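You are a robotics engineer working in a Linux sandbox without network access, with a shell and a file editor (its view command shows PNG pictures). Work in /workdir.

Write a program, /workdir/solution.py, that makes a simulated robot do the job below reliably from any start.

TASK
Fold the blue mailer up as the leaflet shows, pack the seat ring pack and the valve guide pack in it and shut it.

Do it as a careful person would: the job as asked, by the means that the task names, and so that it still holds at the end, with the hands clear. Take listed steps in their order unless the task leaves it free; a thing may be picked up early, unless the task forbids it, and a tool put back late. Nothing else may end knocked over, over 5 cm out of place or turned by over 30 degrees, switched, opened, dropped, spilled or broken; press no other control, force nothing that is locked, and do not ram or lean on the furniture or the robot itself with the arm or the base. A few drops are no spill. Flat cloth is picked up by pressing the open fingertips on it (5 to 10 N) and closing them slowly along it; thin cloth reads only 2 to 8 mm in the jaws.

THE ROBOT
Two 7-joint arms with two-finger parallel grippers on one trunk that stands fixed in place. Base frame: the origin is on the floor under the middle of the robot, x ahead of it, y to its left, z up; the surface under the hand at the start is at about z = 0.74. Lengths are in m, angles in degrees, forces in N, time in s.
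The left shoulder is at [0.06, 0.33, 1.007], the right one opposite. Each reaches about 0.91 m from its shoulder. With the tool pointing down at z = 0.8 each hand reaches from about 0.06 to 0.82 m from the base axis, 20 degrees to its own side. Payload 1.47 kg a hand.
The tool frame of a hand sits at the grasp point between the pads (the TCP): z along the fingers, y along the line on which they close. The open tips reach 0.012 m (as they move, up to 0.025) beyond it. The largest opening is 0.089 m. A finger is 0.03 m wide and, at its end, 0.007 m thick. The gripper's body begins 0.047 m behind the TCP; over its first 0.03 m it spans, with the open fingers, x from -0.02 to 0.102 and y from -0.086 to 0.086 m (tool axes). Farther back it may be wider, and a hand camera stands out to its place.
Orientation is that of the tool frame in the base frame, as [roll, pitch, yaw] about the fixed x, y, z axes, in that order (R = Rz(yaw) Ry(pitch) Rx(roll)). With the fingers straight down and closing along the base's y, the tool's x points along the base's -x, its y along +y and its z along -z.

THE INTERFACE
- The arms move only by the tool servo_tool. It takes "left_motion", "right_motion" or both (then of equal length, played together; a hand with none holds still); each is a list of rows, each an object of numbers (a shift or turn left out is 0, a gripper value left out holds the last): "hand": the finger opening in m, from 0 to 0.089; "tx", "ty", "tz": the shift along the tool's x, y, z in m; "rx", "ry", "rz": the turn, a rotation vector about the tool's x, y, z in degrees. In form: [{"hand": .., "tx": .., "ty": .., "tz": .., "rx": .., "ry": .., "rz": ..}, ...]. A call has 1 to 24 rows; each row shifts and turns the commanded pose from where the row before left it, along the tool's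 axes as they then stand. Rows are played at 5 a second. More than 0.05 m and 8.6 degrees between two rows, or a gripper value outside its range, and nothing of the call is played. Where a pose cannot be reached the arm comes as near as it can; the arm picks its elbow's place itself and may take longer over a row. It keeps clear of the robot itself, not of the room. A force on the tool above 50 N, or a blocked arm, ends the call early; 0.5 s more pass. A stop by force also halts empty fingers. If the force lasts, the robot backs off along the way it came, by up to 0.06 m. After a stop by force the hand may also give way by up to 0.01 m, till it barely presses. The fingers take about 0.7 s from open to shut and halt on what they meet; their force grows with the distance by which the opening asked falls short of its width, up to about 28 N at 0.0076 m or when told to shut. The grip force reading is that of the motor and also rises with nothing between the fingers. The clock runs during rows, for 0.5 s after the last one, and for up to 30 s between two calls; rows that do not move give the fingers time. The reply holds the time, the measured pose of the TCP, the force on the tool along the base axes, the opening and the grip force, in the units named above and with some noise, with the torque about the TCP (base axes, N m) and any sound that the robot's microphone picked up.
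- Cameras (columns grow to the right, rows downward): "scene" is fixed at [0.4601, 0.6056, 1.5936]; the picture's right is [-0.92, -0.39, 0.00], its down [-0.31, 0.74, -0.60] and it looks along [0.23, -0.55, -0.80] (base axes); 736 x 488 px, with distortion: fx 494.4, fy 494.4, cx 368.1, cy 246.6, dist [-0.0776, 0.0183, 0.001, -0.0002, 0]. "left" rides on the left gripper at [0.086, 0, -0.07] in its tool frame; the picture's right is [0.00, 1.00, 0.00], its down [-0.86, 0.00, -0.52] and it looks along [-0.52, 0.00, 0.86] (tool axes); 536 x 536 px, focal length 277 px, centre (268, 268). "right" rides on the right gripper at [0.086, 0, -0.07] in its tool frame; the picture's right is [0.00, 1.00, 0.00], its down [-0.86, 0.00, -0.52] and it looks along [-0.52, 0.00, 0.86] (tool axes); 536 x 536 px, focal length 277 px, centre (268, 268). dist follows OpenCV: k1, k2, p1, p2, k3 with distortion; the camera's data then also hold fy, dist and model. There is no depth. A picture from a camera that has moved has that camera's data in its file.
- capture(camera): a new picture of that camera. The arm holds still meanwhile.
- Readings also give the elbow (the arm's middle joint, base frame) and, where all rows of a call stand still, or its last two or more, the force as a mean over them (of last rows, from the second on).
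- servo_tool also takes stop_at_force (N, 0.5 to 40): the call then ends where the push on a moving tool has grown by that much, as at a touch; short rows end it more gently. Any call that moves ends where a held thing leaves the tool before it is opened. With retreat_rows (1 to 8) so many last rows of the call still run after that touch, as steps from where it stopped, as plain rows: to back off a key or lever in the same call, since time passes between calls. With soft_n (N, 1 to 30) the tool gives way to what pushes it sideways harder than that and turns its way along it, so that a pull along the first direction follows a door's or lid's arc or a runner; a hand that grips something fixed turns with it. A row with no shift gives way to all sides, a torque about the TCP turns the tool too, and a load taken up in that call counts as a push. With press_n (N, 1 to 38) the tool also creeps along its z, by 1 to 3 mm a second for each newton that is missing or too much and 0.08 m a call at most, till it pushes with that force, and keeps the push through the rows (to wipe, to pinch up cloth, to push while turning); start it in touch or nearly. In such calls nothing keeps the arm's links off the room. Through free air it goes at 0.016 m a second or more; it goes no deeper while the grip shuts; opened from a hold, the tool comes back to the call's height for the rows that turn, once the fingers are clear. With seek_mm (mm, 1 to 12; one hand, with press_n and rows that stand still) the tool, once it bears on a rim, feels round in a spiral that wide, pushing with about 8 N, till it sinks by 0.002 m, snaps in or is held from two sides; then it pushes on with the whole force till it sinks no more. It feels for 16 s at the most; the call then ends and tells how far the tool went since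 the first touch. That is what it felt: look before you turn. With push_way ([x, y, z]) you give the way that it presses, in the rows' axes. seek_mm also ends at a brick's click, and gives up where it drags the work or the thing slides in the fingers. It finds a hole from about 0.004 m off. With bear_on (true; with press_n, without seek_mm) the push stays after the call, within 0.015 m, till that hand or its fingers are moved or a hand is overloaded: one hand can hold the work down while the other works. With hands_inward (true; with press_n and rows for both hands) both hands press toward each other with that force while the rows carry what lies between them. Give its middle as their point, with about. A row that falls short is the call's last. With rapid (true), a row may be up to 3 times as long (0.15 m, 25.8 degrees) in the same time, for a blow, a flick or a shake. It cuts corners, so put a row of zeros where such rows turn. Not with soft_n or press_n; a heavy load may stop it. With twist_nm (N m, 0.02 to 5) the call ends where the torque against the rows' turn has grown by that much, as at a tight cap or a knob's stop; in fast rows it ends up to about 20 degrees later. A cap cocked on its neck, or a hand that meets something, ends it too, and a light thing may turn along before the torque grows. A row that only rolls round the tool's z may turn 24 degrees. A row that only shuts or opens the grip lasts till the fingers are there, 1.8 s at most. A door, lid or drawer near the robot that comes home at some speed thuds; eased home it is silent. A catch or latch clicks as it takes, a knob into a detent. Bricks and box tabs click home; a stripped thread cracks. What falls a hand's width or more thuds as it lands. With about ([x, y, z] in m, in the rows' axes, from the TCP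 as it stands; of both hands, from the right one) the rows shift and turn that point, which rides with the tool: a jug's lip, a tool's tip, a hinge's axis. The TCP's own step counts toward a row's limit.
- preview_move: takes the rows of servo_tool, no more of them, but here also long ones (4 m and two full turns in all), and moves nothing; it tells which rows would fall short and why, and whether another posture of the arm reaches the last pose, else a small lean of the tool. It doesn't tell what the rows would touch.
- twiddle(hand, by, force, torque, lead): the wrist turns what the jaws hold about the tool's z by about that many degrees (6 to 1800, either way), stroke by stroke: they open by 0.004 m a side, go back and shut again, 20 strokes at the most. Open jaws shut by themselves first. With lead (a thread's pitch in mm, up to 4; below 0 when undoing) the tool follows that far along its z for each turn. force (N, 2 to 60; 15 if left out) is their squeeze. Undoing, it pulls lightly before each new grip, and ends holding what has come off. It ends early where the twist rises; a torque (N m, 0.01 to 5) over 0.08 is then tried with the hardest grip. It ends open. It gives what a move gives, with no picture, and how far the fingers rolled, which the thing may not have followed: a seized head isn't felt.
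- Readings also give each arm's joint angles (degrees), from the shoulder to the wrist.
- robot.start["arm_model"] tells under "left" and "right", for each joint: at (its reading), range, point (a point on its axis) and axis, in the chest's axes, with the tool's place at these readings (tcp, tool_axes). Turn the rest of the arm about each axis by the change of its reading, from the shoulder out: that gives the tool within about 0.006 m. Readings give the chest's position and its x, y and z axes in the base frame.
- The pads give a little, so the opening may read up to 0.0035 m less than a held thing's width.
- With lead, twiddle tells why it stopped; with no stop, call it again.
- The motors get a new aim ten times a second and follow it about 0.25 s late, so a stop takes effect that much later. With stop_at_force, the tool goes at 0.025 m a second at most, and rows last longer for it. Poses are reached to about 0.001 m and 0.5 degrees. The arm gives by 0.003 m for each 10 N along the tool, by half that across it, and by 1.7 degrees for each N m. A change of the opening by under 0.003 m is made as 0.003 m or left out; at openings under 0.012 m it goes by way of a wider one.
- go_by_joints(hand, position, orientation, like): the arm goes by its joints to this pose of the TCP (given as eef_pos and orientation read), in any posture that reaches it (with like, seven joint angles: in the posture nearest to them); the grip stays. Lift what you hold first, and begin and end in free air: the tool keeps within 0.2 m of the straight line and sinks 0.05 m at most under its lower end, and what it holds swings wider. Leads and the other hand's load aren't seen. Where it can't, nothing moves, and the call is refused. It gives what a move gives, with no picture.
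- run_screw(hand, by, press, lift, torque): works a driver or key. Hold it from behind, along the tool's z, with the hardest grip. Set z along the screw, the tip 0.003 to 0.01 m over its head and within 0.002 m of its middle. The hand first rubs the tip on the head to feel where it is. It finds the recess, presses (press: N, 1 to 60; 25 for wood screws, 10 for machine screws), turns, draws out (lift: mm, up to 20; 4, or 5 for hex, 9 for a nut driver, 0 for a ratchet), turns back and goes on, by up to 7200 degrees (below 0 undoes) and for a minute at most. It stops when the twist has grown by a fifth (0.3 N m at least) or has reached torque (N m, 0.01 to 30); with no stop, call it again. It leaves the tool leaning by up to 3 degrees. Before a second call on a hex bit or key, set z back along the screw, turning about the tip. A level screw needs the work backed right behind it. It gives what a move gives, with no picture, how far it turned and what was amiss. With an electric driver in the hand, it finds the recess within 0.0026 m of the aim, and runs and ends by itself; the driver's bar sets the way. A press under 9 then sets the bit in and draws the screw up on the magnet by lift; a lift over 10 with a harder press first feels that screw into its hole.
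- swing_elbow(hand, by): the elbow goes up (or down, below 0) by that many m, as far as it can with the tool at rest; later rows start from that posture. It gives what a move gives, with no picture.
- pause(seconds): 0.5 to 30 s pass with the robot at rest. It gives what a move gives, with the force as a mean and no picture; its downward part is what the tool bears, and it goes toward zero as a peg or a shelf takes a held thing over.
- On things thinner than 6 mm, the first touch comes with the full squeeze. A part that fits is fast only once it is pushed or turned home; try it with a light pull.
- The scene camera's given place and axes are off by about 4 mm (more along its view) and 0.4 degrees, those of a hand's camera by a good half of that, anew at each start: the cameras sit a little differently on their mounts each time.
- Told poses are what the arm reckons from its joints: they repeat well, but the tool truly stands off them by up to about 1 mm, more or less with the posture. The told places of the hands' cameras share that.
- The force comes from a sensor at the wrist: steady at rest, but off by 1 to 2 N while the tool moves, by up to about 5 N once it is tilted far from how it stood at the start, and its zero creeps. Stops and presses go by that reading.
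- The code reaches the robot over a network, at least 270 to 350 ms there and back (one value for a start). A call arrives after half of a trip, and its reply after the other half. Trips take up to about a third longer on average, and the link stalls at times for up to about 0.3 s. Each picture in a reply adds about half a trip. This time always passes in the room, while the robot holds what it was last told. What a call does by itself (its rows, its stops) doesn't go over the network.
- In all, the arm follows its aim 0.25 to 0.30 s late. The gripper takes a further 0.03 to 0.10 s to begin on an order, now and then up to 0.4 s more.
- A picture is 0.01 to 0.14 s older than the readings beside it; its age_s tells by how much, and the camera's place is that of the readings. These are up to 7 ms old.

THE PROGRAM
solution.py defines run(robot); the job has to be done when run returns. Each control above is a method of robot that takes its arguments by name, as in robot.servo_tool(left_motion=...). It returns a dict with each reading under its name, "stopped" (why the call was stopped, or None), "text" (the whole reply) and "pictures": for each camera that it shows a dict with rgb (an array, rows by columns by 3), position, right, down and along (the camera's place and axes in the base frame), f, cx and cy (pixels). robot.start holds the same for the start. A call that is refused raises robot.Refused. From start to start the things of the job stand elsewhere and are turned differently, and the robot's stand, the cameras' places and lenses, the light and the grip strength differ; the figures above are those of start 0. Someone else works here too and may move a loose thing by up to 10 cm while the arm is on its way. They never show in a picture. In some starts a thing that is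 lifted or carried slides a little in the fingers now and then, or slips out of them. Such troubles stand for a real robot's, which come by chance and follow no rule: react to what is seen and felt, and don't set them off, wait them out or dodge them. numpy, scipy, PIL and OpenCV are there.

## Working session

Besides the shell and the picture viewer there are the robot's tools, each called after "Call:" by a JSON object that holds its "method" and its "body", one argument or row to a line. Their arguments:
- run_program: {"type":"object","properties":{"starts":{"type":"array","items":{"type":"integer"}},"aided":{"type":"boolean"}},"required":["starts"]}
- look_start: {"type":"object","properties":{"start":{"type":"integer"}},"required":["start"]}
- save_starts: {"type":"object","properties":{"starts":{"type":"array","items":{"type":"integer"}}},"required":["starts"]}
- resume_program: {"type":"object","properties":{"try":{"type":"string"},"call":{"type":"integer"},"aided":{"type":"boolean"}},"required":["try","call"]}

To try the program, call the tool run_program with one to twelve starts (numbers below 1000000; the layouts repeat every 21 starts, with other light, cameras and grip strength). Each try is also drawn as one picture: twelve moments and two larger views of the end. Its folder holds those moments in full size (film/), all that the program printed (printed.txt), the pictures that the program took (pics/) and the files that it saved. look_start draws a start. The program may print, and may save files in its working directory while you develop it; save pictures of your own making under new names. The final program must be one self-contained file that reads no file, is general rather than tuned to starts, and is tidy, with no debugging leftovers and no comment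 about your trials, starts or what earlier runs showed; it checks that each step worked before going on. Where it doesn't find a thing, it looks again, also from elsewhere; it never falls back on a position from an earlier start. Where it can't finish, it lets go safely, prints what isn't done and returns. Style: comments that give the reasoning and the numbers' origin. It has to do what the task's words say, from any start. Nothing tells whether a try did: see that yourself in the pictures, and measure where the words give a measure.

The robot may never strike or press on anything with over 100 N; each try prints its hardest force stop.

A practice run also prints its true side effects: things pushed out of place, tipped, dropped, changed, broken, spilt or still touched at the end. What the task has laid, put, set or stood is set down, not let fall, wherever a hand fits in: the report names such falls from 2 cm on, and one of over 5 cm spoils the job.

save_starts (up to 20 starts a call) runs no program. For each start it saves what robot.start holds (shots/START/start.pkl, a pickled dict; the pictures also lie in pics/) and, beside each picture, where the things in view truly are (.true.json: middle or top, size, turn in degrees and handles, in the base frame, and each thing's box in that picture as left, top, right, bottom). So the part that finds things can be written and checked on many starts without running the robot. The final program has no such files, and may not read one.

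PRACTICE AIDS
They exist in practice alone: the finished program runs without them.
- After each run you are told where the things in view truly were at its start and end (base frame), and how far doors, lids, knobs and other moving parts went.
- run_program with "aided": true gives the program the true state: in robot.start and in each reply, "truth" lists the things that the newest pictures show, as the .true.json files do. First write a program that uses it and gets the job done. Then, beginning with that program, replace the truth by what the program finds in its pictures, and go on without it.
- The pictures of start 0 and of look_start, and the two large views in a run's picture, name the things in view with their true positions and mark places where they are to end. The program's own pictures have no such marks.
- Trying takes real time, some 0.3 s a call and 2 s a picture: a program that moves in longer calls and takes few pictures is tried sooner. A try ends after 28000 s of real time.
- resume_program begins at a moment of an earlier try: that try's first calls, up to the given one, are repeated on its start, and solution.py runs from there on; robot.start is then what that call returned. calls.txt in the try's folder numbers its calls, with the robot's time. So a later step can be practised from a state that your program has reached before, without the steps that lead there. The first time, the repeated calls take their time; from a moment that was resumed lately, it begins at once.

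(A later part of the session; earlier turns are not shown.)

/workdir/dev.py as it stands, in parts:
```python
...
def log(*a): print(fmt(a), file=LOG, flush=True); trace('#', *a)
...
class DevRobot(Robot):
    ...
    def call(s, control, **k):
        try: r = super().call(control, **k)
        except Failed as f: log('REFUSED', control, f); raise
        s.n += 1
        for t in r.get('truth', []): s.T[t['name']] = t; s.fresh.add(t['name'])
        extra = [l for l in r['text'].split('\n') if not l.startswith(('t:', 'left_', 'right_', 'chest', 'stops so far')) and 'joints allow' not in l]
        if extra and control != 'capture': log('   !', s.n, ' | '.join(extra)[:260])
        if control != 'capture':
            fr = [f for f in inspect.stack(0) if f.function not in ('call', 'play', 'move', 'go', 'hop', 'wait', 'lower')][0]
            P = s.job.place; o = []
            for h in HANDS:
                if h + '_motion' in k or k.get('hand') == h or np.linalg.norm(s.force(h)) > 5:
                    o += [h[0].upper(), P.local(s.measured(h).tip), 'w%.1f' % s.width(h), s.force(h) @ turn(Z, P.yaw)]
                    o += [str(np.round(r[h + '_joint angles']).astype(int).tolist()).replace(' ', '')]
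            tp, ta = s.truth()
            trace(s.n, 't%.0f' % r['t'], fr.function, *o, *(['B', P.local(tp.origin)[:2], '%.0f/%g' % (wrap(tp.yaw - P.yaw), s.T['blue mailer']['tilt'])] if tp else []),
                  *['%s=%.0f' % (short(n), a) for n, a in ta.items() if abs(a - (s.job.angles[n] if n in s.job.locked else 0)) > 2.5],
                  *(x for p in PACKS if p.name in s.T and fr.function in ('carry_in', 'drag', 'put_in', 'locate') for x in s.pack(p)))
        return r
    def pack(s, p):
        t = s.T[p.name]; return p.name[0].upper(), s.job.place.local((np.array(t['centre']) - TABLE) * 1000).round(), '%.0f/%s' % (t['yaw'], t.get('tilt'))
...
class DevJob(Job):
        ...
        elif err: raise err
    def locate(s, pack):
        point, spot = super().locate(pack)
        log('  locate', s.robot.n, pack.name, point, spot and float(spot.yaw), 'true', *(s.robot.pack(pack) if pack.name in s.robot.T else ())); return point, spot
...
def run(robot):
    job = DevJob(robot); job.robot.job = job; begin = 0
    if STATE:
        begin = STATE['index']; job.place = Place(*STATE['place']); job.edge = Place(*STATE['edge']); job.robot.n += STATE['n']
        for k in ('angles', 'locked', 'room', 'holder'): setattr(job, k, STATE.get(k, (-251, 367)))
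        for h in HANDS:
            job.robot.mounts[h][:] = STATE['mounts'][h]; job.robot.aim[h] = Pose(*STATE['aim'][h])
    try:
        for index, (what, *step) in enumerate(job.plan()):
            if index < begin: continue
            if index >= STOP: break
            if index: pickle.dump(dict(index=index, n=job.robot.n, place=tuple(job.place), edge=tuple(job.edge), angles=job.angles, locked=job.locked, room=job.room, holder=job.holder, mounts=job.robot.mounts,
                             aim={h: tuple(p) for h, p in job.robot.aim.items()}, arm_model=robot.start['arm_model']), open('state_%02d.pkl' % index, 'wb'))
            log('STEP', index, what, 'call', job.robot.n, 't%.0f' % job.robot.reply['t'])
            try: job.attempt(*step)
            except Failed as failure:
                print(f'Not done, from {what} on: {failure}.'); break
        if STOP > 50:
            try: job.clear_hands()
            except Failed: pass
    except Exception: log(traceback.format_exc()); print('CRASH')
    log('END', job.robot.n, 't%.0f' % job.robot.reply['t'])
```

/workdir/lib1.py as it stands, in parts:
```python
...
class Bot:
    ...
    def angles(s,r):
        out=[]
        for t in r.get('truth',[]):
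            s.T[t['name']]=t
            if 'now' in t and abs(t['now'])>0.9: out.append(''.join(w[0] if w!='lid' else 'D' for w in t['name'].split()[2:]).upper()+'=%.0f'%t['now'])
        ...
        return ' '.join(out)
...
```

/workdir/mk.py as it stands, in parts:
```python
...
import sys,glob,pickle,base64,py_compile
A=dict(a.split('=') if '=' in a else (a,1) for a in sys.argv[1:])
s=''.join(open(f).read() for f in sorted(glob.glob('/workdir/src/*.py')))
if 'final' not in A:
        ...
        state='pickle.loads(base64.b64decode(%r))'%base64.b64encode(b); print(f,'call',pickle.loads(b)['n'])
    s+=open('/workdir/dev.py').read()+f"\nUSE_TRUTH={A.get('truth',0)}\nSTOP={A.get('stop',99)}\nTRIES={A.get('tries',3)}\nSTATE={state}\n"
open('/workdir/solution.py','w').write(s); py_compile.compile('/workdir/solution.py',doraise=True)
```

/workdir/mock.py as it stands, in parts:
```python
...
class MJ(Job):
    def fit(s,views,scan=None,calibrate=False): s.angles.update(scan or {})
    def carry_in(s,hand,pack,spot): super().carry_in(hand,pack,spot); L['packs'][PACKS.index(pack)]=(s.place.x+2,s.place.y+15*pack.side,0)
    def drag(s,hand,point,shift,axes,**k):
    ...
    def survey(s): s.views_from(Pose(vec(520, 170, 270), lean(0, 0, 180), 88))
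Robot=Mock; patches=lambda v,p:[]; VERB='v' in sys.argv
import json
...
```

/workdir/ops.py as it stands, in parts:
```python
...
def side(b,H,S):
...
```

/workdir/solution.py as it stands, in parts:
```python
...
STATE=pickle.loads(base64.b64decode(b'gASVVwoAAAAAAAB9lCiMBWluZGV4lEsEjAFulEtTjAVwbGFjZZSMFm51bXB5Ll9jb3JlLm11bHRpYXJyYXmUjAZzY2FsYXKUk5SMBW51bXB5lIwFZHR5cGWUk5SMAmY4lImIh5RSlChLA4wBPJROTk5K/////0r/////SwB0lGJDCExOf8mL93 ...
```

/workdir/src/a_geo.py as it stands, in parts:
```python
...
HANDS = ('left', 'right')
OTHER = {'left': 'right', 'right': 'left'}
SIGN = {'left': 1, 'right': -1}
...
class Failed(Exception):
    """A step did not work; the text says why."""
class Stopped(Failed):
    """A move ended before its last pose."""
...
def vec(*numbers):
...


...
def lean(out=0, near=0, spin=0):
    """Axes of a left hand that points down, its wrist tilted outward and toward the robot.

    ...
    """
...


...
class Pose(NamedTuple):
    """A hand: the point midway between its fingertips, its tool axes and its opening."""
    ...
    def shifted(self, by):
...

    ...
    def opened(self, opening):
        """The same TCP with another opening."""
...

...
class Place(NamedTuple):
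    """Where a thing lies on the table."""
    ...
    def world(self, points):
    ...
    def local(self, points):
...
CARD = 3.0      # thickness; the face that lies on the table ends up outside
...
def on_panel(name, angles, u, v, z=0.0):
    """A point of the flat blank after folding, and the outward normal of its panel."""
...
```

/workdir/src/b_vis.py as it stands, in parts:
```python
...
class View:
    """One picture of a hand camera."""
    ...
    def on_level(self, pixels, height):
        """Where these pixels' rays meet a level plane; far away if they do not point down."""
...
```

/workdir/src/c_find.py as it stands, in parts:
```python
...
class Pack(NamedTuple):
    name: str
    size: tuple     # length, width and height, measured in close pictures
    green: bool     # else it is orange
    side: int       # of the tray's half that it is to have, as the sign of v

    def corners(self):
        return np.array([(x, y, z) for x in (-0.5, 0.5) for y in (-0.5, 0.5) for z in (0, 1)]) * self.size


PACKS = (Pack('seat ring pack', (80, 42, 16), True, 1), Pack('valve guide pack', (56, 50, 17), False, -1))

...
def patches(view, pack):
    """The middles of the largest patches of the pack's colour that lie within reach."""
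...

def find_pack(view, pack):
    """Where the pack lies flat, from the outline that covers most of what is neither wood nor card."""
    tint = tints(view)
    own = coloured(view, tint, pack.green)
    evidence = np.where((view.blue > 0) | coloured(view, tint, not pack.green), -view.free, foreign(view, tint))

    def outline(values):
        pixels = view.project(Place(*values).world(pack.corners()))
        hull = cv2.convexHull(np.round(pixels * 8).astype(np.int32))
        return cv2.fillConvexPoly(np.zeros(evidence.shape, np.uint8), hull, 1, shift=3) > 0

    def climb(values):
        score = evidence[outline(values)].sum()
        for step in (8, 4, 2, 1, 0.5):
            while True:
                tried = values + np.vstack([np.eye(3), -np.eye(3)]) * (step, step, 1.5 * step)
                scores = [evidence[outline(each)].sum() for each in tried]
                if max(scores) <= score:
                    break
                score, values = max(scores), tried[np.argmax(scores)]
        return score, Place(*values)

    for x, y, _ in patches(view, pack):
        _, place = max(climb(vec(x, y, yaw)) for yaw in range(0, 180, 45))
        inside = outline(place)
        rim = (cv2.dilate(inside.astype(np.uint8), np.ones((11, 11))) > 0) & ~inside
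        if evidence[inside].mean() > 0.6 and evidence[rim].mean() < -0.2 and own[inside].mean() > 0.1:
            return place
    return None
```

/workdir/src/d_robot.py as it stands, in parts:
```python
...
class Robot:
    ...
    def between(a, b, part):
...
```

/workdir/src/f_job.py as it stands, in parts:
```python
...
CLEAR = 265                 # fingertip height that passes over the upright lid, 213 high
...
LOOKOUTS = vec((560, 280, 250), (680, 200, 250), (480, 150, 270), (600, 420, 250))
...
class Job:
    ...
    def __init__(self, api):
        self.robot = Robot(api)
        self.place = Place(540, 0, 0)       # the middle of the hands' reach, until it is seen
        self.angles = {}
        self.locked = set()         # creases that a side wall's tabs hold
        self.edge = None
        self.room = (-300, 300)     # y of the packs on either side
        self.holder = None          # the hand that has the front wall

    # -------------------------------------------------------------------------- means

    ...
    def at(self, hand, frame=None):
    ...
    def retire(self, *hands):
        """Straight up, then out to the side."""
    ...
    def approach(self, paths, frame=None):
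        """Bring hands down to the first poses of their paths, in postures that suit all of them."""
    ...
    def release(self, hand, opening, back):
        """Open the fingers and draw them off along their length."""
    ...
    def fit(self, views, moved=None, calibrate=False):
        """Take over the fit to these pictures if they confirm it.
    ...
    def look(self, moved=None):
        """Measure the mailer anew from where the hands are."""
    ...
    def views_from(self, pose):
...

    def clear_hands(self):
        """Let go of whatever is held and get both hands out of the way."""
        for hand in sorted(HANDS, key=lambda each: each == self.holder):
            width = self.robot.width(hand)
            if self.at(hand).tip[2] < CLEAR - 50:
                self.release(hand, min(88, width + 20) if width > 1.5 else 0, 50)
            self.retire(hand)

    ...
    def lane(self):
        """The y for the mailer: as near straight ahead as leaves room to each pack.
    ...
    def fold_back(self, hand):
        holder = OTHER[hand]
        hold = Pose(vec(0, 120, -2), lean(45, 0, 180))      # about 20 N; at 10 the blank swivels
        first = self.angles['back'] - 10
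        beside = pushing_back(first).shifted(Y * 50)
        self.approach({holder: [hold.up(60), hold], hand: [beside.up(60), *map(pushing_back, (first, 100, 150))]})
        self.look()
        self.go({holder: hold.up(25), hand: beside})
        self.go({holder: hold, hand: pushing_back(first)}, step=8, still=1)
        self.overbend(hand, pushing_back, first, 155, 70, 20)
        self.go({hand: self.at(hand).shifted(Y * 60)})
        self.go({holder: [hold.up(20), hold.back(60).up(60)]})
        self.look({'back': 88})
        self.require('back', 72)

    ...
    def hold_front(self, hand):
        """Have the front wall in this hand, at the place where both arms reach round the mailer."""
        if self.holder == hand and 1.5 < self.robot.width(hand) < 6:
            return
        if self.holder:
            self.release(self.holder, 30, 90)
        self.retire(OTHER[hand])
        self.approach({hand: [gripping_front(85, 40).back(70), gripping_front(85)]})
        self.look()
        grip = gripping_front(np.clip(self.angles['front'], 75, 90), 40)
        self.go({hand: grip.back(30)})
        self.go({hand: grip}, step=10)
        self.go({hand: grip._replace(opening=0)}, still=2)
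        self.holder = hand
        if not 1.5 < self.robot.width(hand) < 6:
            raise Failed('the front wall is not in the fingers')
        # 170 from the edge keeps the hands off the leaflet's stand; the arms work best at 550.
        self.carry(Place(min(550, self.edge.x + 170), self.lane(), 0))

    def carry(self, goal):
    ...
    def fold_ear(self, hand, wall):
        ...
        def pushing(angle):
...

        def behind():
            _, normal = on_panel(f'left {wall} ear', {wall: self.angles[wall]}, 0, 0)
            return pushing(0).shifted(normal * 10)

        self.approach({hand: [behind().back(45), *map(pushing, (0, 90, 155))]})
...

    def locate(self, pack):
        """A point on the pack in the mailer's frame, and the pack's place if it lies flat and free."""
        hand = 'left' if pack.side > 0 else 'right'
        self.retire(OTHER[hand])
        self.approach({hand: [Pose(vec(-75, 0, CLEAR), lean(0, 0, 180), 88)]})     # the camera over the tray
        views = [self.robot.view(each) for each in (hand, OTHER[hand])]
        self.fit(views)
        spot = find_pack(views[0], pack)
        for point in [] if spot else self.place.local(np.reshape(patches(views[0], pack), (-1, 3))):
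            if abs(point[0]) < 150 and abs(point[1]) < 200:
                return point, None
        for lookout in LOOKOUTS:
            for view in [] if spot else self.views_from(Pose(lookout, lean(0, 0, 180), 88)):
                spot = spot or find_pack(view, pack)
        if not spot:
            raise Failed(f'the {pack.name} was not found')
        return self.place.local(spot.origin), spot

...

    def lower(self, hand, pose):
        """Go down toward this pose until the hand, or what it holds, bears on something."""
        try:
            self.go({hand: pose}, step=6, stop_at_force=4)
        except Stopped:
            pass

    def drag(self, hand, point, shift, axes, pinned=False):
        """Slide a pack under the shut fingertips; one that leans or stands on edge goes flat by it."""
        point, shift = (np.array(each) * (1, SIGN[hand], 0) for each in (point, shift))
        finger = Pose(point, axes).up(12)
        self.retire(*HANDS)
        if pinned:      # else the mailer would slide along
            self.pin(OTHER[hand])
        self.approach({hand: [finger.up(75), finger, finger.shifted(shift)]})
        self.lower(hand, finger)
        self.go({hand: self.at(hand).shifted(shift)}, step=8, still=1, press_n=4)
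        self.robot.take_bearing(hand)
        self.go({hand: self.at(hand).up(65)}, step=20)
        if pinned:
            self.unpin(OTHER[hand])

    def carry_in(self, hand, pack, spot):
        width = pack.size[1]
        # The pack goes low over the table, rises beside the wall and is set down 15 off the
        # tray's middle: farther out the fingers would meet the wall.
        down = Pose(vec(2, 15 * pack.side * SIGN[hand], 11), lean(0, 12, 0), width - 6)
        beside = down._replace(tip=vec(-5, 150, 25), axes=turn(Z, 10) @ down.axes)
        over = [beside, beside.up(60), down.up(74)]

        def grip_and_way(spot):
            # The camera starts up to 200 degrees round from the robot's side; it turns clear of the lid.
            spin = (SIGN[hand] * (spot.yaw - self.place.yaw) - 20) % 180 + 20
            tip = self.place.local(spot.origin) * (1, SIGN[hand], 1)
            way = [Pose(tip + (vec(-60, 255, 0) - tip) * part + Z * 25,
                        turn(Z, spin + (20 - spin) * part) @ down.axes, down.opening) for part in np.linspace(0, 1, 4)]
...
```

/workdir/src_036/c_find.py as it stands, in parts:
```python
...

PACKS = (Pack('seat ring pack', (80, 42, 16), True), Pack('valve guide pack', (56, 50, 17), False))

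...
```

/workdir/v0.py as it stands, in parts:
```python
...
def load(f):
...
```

View /workdir/pics/a.png

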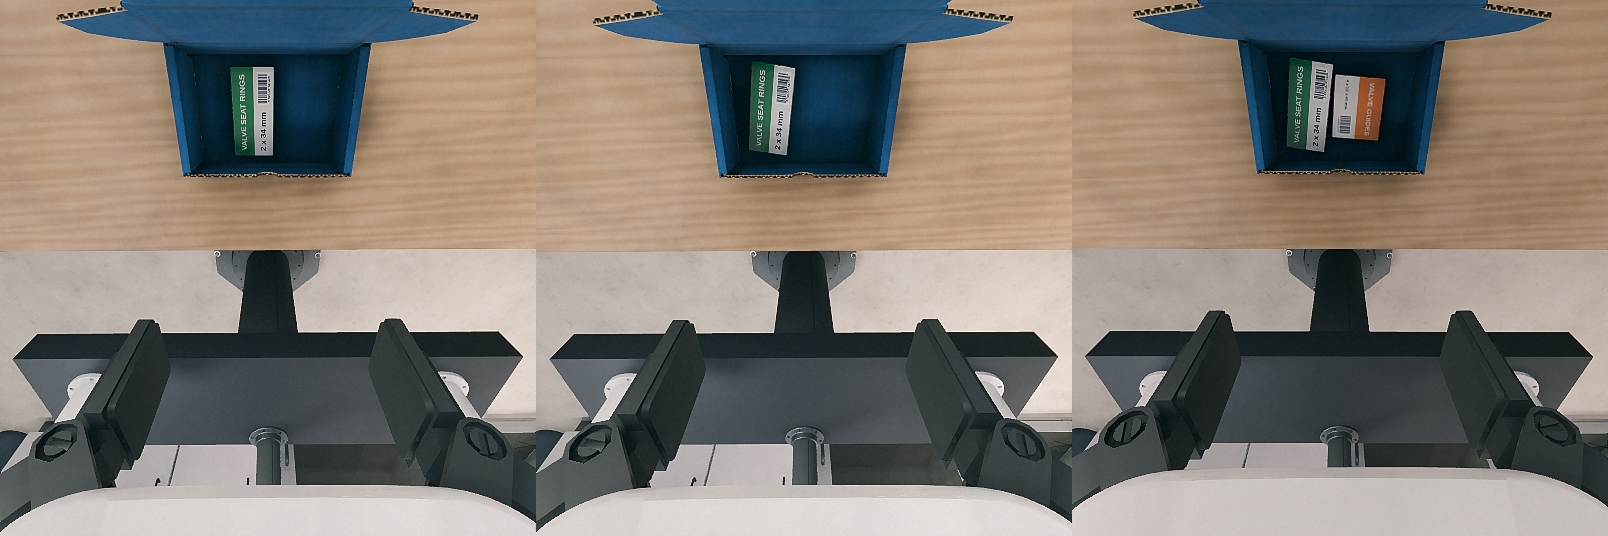

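```bash
cd /workdir && ls runs/038_start11/pics | sed -n 1,200p | tr '\n' ' ' | cut -c1-1200; python3 - <<'E'
import pickle,numpy as np,cv2
ims=[]
for n,k in ((226,0),(226,1),(190,0)):
    d=pickle.load(open(f'/workdir/runs/038_start11/fit_{n:03d}.pkl','rb')); ims.append(d['views'][k][4])
cv2.imwrite('/workdir/pics/a.png',np.hstack(ims)[...,::-1])
E
```

```text
107_right.json 107_right.png 116_left.json 116_left.png 117_right.json 117_right.png 128_left.json 128_left.png 129_right.json 129_right.png 137_left.json 137_left.png 138_right.json 138_right.png 146_left.json 146_left.png 147_right.json 147_right.png 154_left.json 154_left.png 155_right.json 155_right.png 161_left.json 161_left.png 162_right.json 162_right.png 169_left.json 169_left.png 170_right.json 170_right.png 180_left.json 180_left.png 181_right.json 181_right.png 188_left.json 188_left.png 189_right.json 189_right.png 196_left.json 196_left.png 198_right.json 198_right.png 203_left.json 203_left.png 204_right.json 204_right.png 211_left.json 211_left.png 212_right.json 212_right.png 217_left.json 217_left.png 218_right.json 218_right.png 227_left.json 227_left.png 228_right.json 228_right.png 247_left.json 247_left.png 248_right.json 248_right.png 258_left.json 258_left.png 259_right.json 259_right.png 266_left.json 266_left.png 267_right.json 267_right.png 286_left.json 286_left.png 287_right.json 287_right.png 296_left.json 296_left.png 297_right.json 297_right.png 302_left.json 302_left.png 314_left.json 314_left.png 315_right.json 315_right.png 320_left.json 320_left.p
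```

View /workdir/pics/a.png

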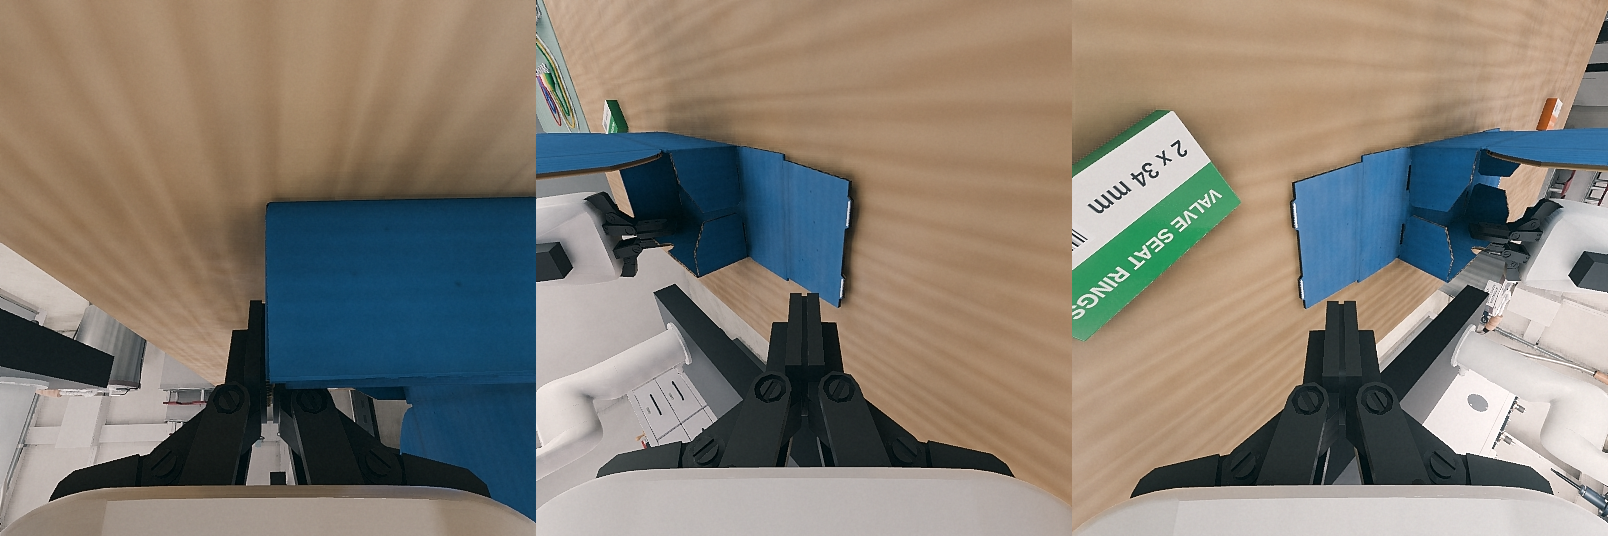

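```bash
cd /workdir && python3 - <<'E'
p='src/c_find.py'; s=open(p).read()
s=s.replace("""    green: bool     # else it is orange
    side: int       # of the tray's half that it is to have, as the sign of v
""","""    green: bool     # else it is orange
""").replace("True, 1), Pack('valve guide pack', (56, 50, 17), False, -1))","True), Pack('valve guide pack', (56, 50, 17), False))")
s=s.replace('''def find_pack(view, pack):''','''def contents(view, place):
    """Points on the tops of the packs in the tray, in the mailer's frame: all that is not blue there."""
    mask = cv2.morphologyEx((view.free > view.blue).astype(np.uint8), cv2.MORPH_OPEN, np.ones((7, 7)))
    points = place.local(view.on_level(np.argwhere(mask)[:, ::-1], CARD + 16))
    return points[(abs(points[:, 0]) < 52) & (abs(points[:, 1]) < 76)]


def find_pack(view, pack):''')
open(p,'w').write(s)

p='src/f_job.py'; s=open(p).read()
a=s.index("    def locate(self, pack):"); b=s.index("    def lower(self")
s=s[:a]+'''    def look_into_tray(self, hand):
        self.retire(OTHER[hand])
        self.approach({hand: [Pose(vec(-75, 0, CLEAR), lean(0, 0, 180), 88)]})     # the camera over its middle
        views = [self.robot.view(each) for each in (hand, OTHER[hand])]
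        self.fit(views)
        return views[0]

    def search(self, pack):
        for lookout in LOOKOUTS:
            for view in self.views_from(Pose(lookout, lean(0, 0, 180), 88)):
                spot = find_pack(view, pack)
                if spot:
                    return spot
        raise Failed(f'the {pack.name} was not found')

    def put_in(self, pack):
        """Get the pack into the tray from wherever it is, also after it has slipped."""
        if self.holder:
            self.release(self.holder, 30, 90)
        hand, nudges = 'left', 0
        for _ in range(10):
            view = self.look_into_tray(hand)
            near = [point for point in map(self.place.local, patches(view, pack))
                    if abs(point[0]) < 150 and abs(point[1]) < 200]
            if near and abs(near[0][0]) < 52 and abs(near[0][1]) < 80:
                if nudges == 4 or not self.tidy(contents(view, self.place), make_room=pack == PACKS[0]):
                    return
                nudges += 1
                continue
            spot = None if near else find_pack(view, pack) or self.search(pack)
            point = near[0] if near else self.place.local(spot.origin)
            hand = 'left' if point[1] > 0 else 'right'
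            if abs(point[1]) < 235:     # the hand's camera would meet the mailer
                self.drag(hand, point + Y * SIGN[hand] * 8, Y * (SIGN[hand] * 280 - point[1]), lean(30, 0, 180))
            else:
                self.carry_in(hand, pack, spot)
        raise Failed(f'the {pack.name} does not come to lie in the tray')

    def tidy(self, points, make_room):
        """Nudge what lies in the tray if it is in the way, and tell whether it was.

        The tuck flap needs the floor up to u = -47 and the wings beyond v = 70. The first pack
        has to leave one half, and 15 more, to the second one and its fingers.
        """
        hand = 'left' if points[:, 1].mean() > 0 else 'right'
        u, v = points[:, 0], points[:, 1] * SIGN[hand]
        self.free_side = -SIGN[hand]
        excess = np.maximum(-46 - u, abs(v) - 69)
        if excess.max() > 0:
            corner = points[excess.argmax()]
            point = points[np.linalg.norm(points - corner, axis=1) < 45].mean(0)
            shift = X * 10 if corner[0] < -46 else Y * -10 * np.sign(corner[1])
            self.drag('left' if point[1] > 0 else 'right', np.clip(point, (-25, -48, 0), (15, 48, 0)), shift,
                      lean(0, 15, 0), pinned=True)
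        elif make_room and v.min() < 18 and v.max() < 59:
            # The shut fingers, 14 thick, push it from its inner side.
            finger = Pose(vec(np.clip(u.mean(), -10, 10), v.min() - 7, 11), lean(0, 12, 0))
            way = [finger.shifted(Y * -9), finger.shifted(Y * (63 - v.max()))]
            self.retire(OTHER[hand])
            self.approach({hand: [way[0].up(75), *way]})
            self.lower(hand, way[0])
            self.go({hand: way[1]}, step=6, still=1)
            self.go({hand: [way[1].shifted(Y * -5), way[1].shifted(Y * -5).up(75)]})
        else:
            return False
        return True

'''+s[b:]
s=s.replace("""        point, shift = (np.array(each) * (1, SIGN[hand], 0) for each in (point, shift))
        finger = Pose(point, axes).up(12)
""","""        # The pack follows the fingers by about 0.7.
        point, shift = (np.array(each) * (1, SIGN[hand], 0) for each in (point, shift / 0.7))
        finger = Pose(point, axes).up(12)
""")
s=s.replace("""        # The pack goes low over the table, rises beside the wall and is set down 15 off the
        # tray's middle: farther out the fingers would meet the wall.
        down = Pose(vec(2, 15 * pack.side * SIGN[hand], 11), lean(0, 12, 0), width - 6)
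""","""        # The pack goes low over the table, rises beside the wall and is set down 18 off the
        # tray's middle: farther out the fingers would meet the wall.
        down = Pose(vec(2, 18 * SIGN[hand] * (self.free_side or SIGN[hand]), 11), lean(0, 12, 0), width - 6)
""")
s=s.replace("""        self.holder = None          # the hand that has the front wall
""","""        self.holder = None          # the hand that has the front wall
        self.free_side = None       # the sign of v in the tray's half that the first pack has left free
""")
s=s.replace("first, 155, 70, 20)","first, 154, 70, 20)")
s=s.replace("""        self.look({'back': 88})
""","""        self.angles.update({f'{side} back ear': -11 for side in HANDS})     # they have met the side flaps
        self.look({'back': 88})
""")
s=s.replace("""        def behind():
            _, normal = on_panel(f'left {wall} ear', {wall: self.angles[wall]}, 0, 0)
            return pushing(0).shifted(normal * 10)
""","""        def behind():
            _, normal = on_panel(f'left {wall} ear', {wall: self.angles[wall]}, 0, 0)
            return pushing(0).shifted(normal * (14 if wall == 'back' else 10))
""")
open(p,'w').write(s)

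p='dev.py'; s=open(p).read()
a=s.index("    def locate(s, pack):"); b=s.index("    def clear_hands")
s=s[:a]+'''    def true_packs(s): return [x for p in PACKS if p.name in s.robot.T for x in s.robot.pack(p)]
    def tidy(s, points, make_room):
        log('  tidy', s.robot.n, points.min(0)[:2], points.max(0)[:2], 'true', *s.true_packs()); return super().tidy(points, make_room)
    def carry_in(s, hand, pack, spot):
        log('  carry_in', s.robot.n, hand, s.place.local(spot.origin)[:2], float(spot.yaw), 'true', *s.true_packs()); s.stage = 0; super().carry_in(hand, pack, spot)
    def drag(s, hand, point, shift, *a, **k):
        log('  drag', s.robot.n, hand, point, shift, 'true', *s.true_packs()); super().drag(hand, point, shift, *a, **k)
    def go(s, ways, frame=None, **k):
        if k.get('holding') and DROPS:
            s.stage += 1; (hand, way), = ways.items()
            if s.stage == 3:
                part = DROPS.pop(0)
                if part is not None:
                    i = min(int(part), 1); super().go({hand: way[:i + 1] + [Robot.between(way[i], way[i + 1], part - i)]})
                    log('  INJECTED DROP', s.at(hand).tip); super().go({hand: s.at(hand).opened(70)}, still=3); super().go({hand: s.at(hand).opened(30)}, still=1); raise Stopped('dropped')
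        super().go(ways, frame, **k)
'''+s[b:]
s=s.replace("('carry_in', 'drag', 'put_in', 'locate')","('carry_in', 'drag', 'put_in', 'tidy')")
s=s.replace("setattr(job, k, STATE.get(k, (-251, 367)))","setattr(job, k, STATE[k])\n        job.free_side = STATE.get('free_side')").replace("holder=job.holder,","holder=job.holder, free_side=job.free_side,")
s=s.replace("if extra and control != 'capture': log('   !', s.n, ' | '.join(extra)[:260])","if extra and control != 'capture' and 'as much as was asked' not in r['text']: log('   !', s.n, ' | '.join(extra)[:200].replace('; the commanded pose is now the measured one', ''))")
open(p,'w').write(s)
p='mk.py'; s=open(p).read()
s=s.replace("STATE={state}\\n","STATE={state}\\nDROPS=[{A.get('drops','')}]\\n")
open(p,'w').write(s)
p='mock.py'; s=open(p).read()
s=s.replace("s.place.y+15*pack.side,0)","s.place.y+18*(s.free_side or SIGN[hand]),0)")
s=s.replace("Robot=Mock; patches=lambda v,p:[];","""    def tidy(s,points,make_room):
        r=super().tidy(points,make_room)
        if r: L['packs'][0]=(s.place.x+2,s.place.y+42,0)
        return r
def contents(v,place): return np.vstack([place.local(Place(*q).world(p.corners())) for p,q in zip(PACKS,L['packs']) if abs(q[1]-place.y)<80])
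Robot=Mock; patches=lambda v,p:[vec(*L['packs'][PACKS.index(p)][:2],0)];""")
open(p,'w').write(s)
E
python3 mock.py 11 18; cat > v14.py <<'E'
import sys,pickle,glob
exec(''.join(open(f).read() for f in sorted(glob.glob('/workdir/src/*.py'))))
for n in sys.argv[2:]:
    d=pickle.load(open(f'runs/{sys.argv[1]}/fit_{int(n):03d}.pkl','rb')); h,pic,hands,_,rgb=d['views'][0]
    v=View(h,{**pic,'rgb':rgb},[Pose(*p) for p in hands],d['mounts'][h]); P=Place(*d['after'][0]); c=contents(v,P)
    print(n,len(c),*( [c.min(0).round(1),c.max(0).round(1)] if len(c) else []),[[P.local(x).round() for x in patches(v,p)] for p in PACKS])
E
python3 v14.py 038_start11 254 271 291 333 365 491
```

```text
layout 11 {'mailer': (557.0, -120.0, 30.0), 'edge': 380, 'packs': [(600.0, 276.0, 117.0), (608.0, -404.0, 81.0)]} -14
   fold_front <module> left 57..73 -26..17 -9..0 137..153 -99..-53 30..55 -173..-116 miss 0 margin 2 elbow y 207
   fold_side <module> left -8..30 8..39 0..48 83..135 47..156 -58..73 -132..-29 miss 0 margin 19 elbow y 203
   hop approach hold_front left [  -5.   23.   48.   83.  156.  -59. -132.] [  1. -15.   0. 124.  21.  71.  64.] low 265 far 722 miss 0
   fold_side <module> right -10..28 9..37 0..51 85..136 47..156 -58..74 -133..-29 miss 0 margin 18 elbow y 212
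   hop look_into_tray put_in right [ -10.   22.   51.   85.  157.  -58. -134.] [  1. -15.   0. 124.  21.  71.  64.] low 265 far 721 miss 0
  time 852
layout 18 {'mailer': (493.0, -64.0, 23.0), 'edge': 330, 'packs': [(542.0, 222.0, -178.0), (546.0, -328.0, -164.0)]} -53
   fold_front <module> left 69..84 -20..19 -11..0 137..147 -87..-51 34..63 -166..-118 miss 0 margin 9 elbow y 189
   hold_front fold_ear left 40..60 -26..18 -21..0 129..154 25..100 11..47 44..107 miss 0 margin 26 elbow y 226
   fold_ear <module> left 33..70 -32..29 -39..-2 127..160 40..127 6..61 -78..4 miss 0 margin 21 elbow y 204
   fold_side <module> left 15..51 0..37 -20..24 88..142 50..167 -55..68 -132..-28 miss 0 margin 7 elbow y 159
   fold_side <module> right -16..56 1..29 -17..45 100..147 45..175 -52..77 -148..-34 miss 3 margin 0 elbow y 182
   close_lid <module> right 47..67 4..20 -31..-16 98..138 -50..12 16..68 114..173 miss 0 margin 1 elbow y 232
  time 844
254 0 [[array([ 51., 241.,  16.]), array([-218.,    1.,   16.])], []]
271 0 [[array([-29., 251.,  16.]), array([-223.,    2.,   16.])], []]
291 3803 [-40.6  -7.   19. ] [39.8 36.9 19. ] [[array([ 3., 25., 16.]), array([-226.,    5.,   16.])], []]
333 3809 [-39.1   7.3  19. ] [44.3 59.4 19. ] [[array([ 8., 44., 16.]), array([-218.,    1.,   16.])], []]
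365 7229 [-38.7 -44.9  19. ] [45.2 59.9 19. ] [[array([ 8., 44., 16.]), array([-270.,    3.,   16.])], [array([  3., -30.,  17.])]]
491 7294 [-38.4 -44.5  19. ] [45.  59.9 19. ] [[array([ 9., 44., 16.])], [array([  4., -29.,  17.])]]
```

```bash
cd /workdir && python3 - <<'E'
p='src/f_job.py'; s=open(p).read()
s=s.replace("""                    if abs(point[0]) < 150 and abs(point[1]) < 200]""","""                    if -115 < point[0] < 150 and abs(point[1]) < 200]""")
s=s.replace("""        # 170 from the edge keeps the hands off the leaflet's stand; the arms work best at 550.
        self.carry(Place(min(550, self.edge.x + 170), self.lane(), 0))
""","""        # The arms work best at 550. The leaflet's stand begins 430 from the edge, and the
        # hands need 260 behind the mailer's middle until its back wall is locked.
        self.carry(Place(min(550, self.edge.x + (220 if 'back' in self.locked else 170)), self.lane(), 0))
""")
open(p,'w').write(s)
E
python3 mock.py 18 8; python3 mk.py tries=2
```

```text
layout 18 {'mailer': (493.0, -64.0, 23.0), 'edge': 330, 'packs': [(542.0, 222.0, -178.0), (546.0, -328.0, -164.0)]} -53
   fold_front <module> left 69..84 -20..19 -11..0 137..147 -87..-51 34..63 -166..-118 miss 0 margin 9 elbow y 189
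   hold_front fold_ear left 40..60 -26..18 -21..0 129..154 25..100 11..47 44..107 miss 0 margin 26 elbow y 226
   fold_ear <module> left 33..70 -32..29 -39..-2 127..160 40..127 6..61 -78..4 miss 0 margin 21 elbow y 204
   fold_side <module> left 15..51 0..37 -20..24 88..142 50..167 -55..68 -132..-28 miss 0 margin 7 elbow y 159
   fold_side <module> right -20..22 10..34 0..58 89..137 45..157 -57..77 -137..-31 miss 0 margin 18 elbow y 233
   hop look_into_tray put_in right [ -21.   21.   59.   89.  157.  -57. -137.] [  1. -15.   0. 124.  21.  71.  64.] low 265 far 720 miss 0
  time 843
layout 8 {'mailer': (534.0, -29.0, 109.0), 'edge': 330, 'packs': [(522.0, 375.0, -79.0), (515.0, -260.0, -85.0)]} 30
   fold_front <module> right 94..108 -28..19 -39..-21 141..152 -89..-59 27..73 -161..-116 miss 0 margin 13 elbow y 187
   fold_ear <module> right 28..60 -35..27 -35..-1 128..161 41..125 10..60 -80..0 miss 0 margin 19 elbow y 221
   fold_side <module> right 12..51 0..34 -20..25 92..144 48..170 -54..71 -137..-29 miss 0 margin 4 elbow y 169
   fold_side <module> left -10..28 9..37 0..50 85..136 47..156 -58..74 -133..-29 miss 0 margin 18 elbow y 212
   hop approach look_into_tray left [ -10.   22.   51.   85.  157.  -58. -134.] [  1. -15.   0. 124.  21.  71.  64.] low 265 far 721 miss 0
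  time 868
```

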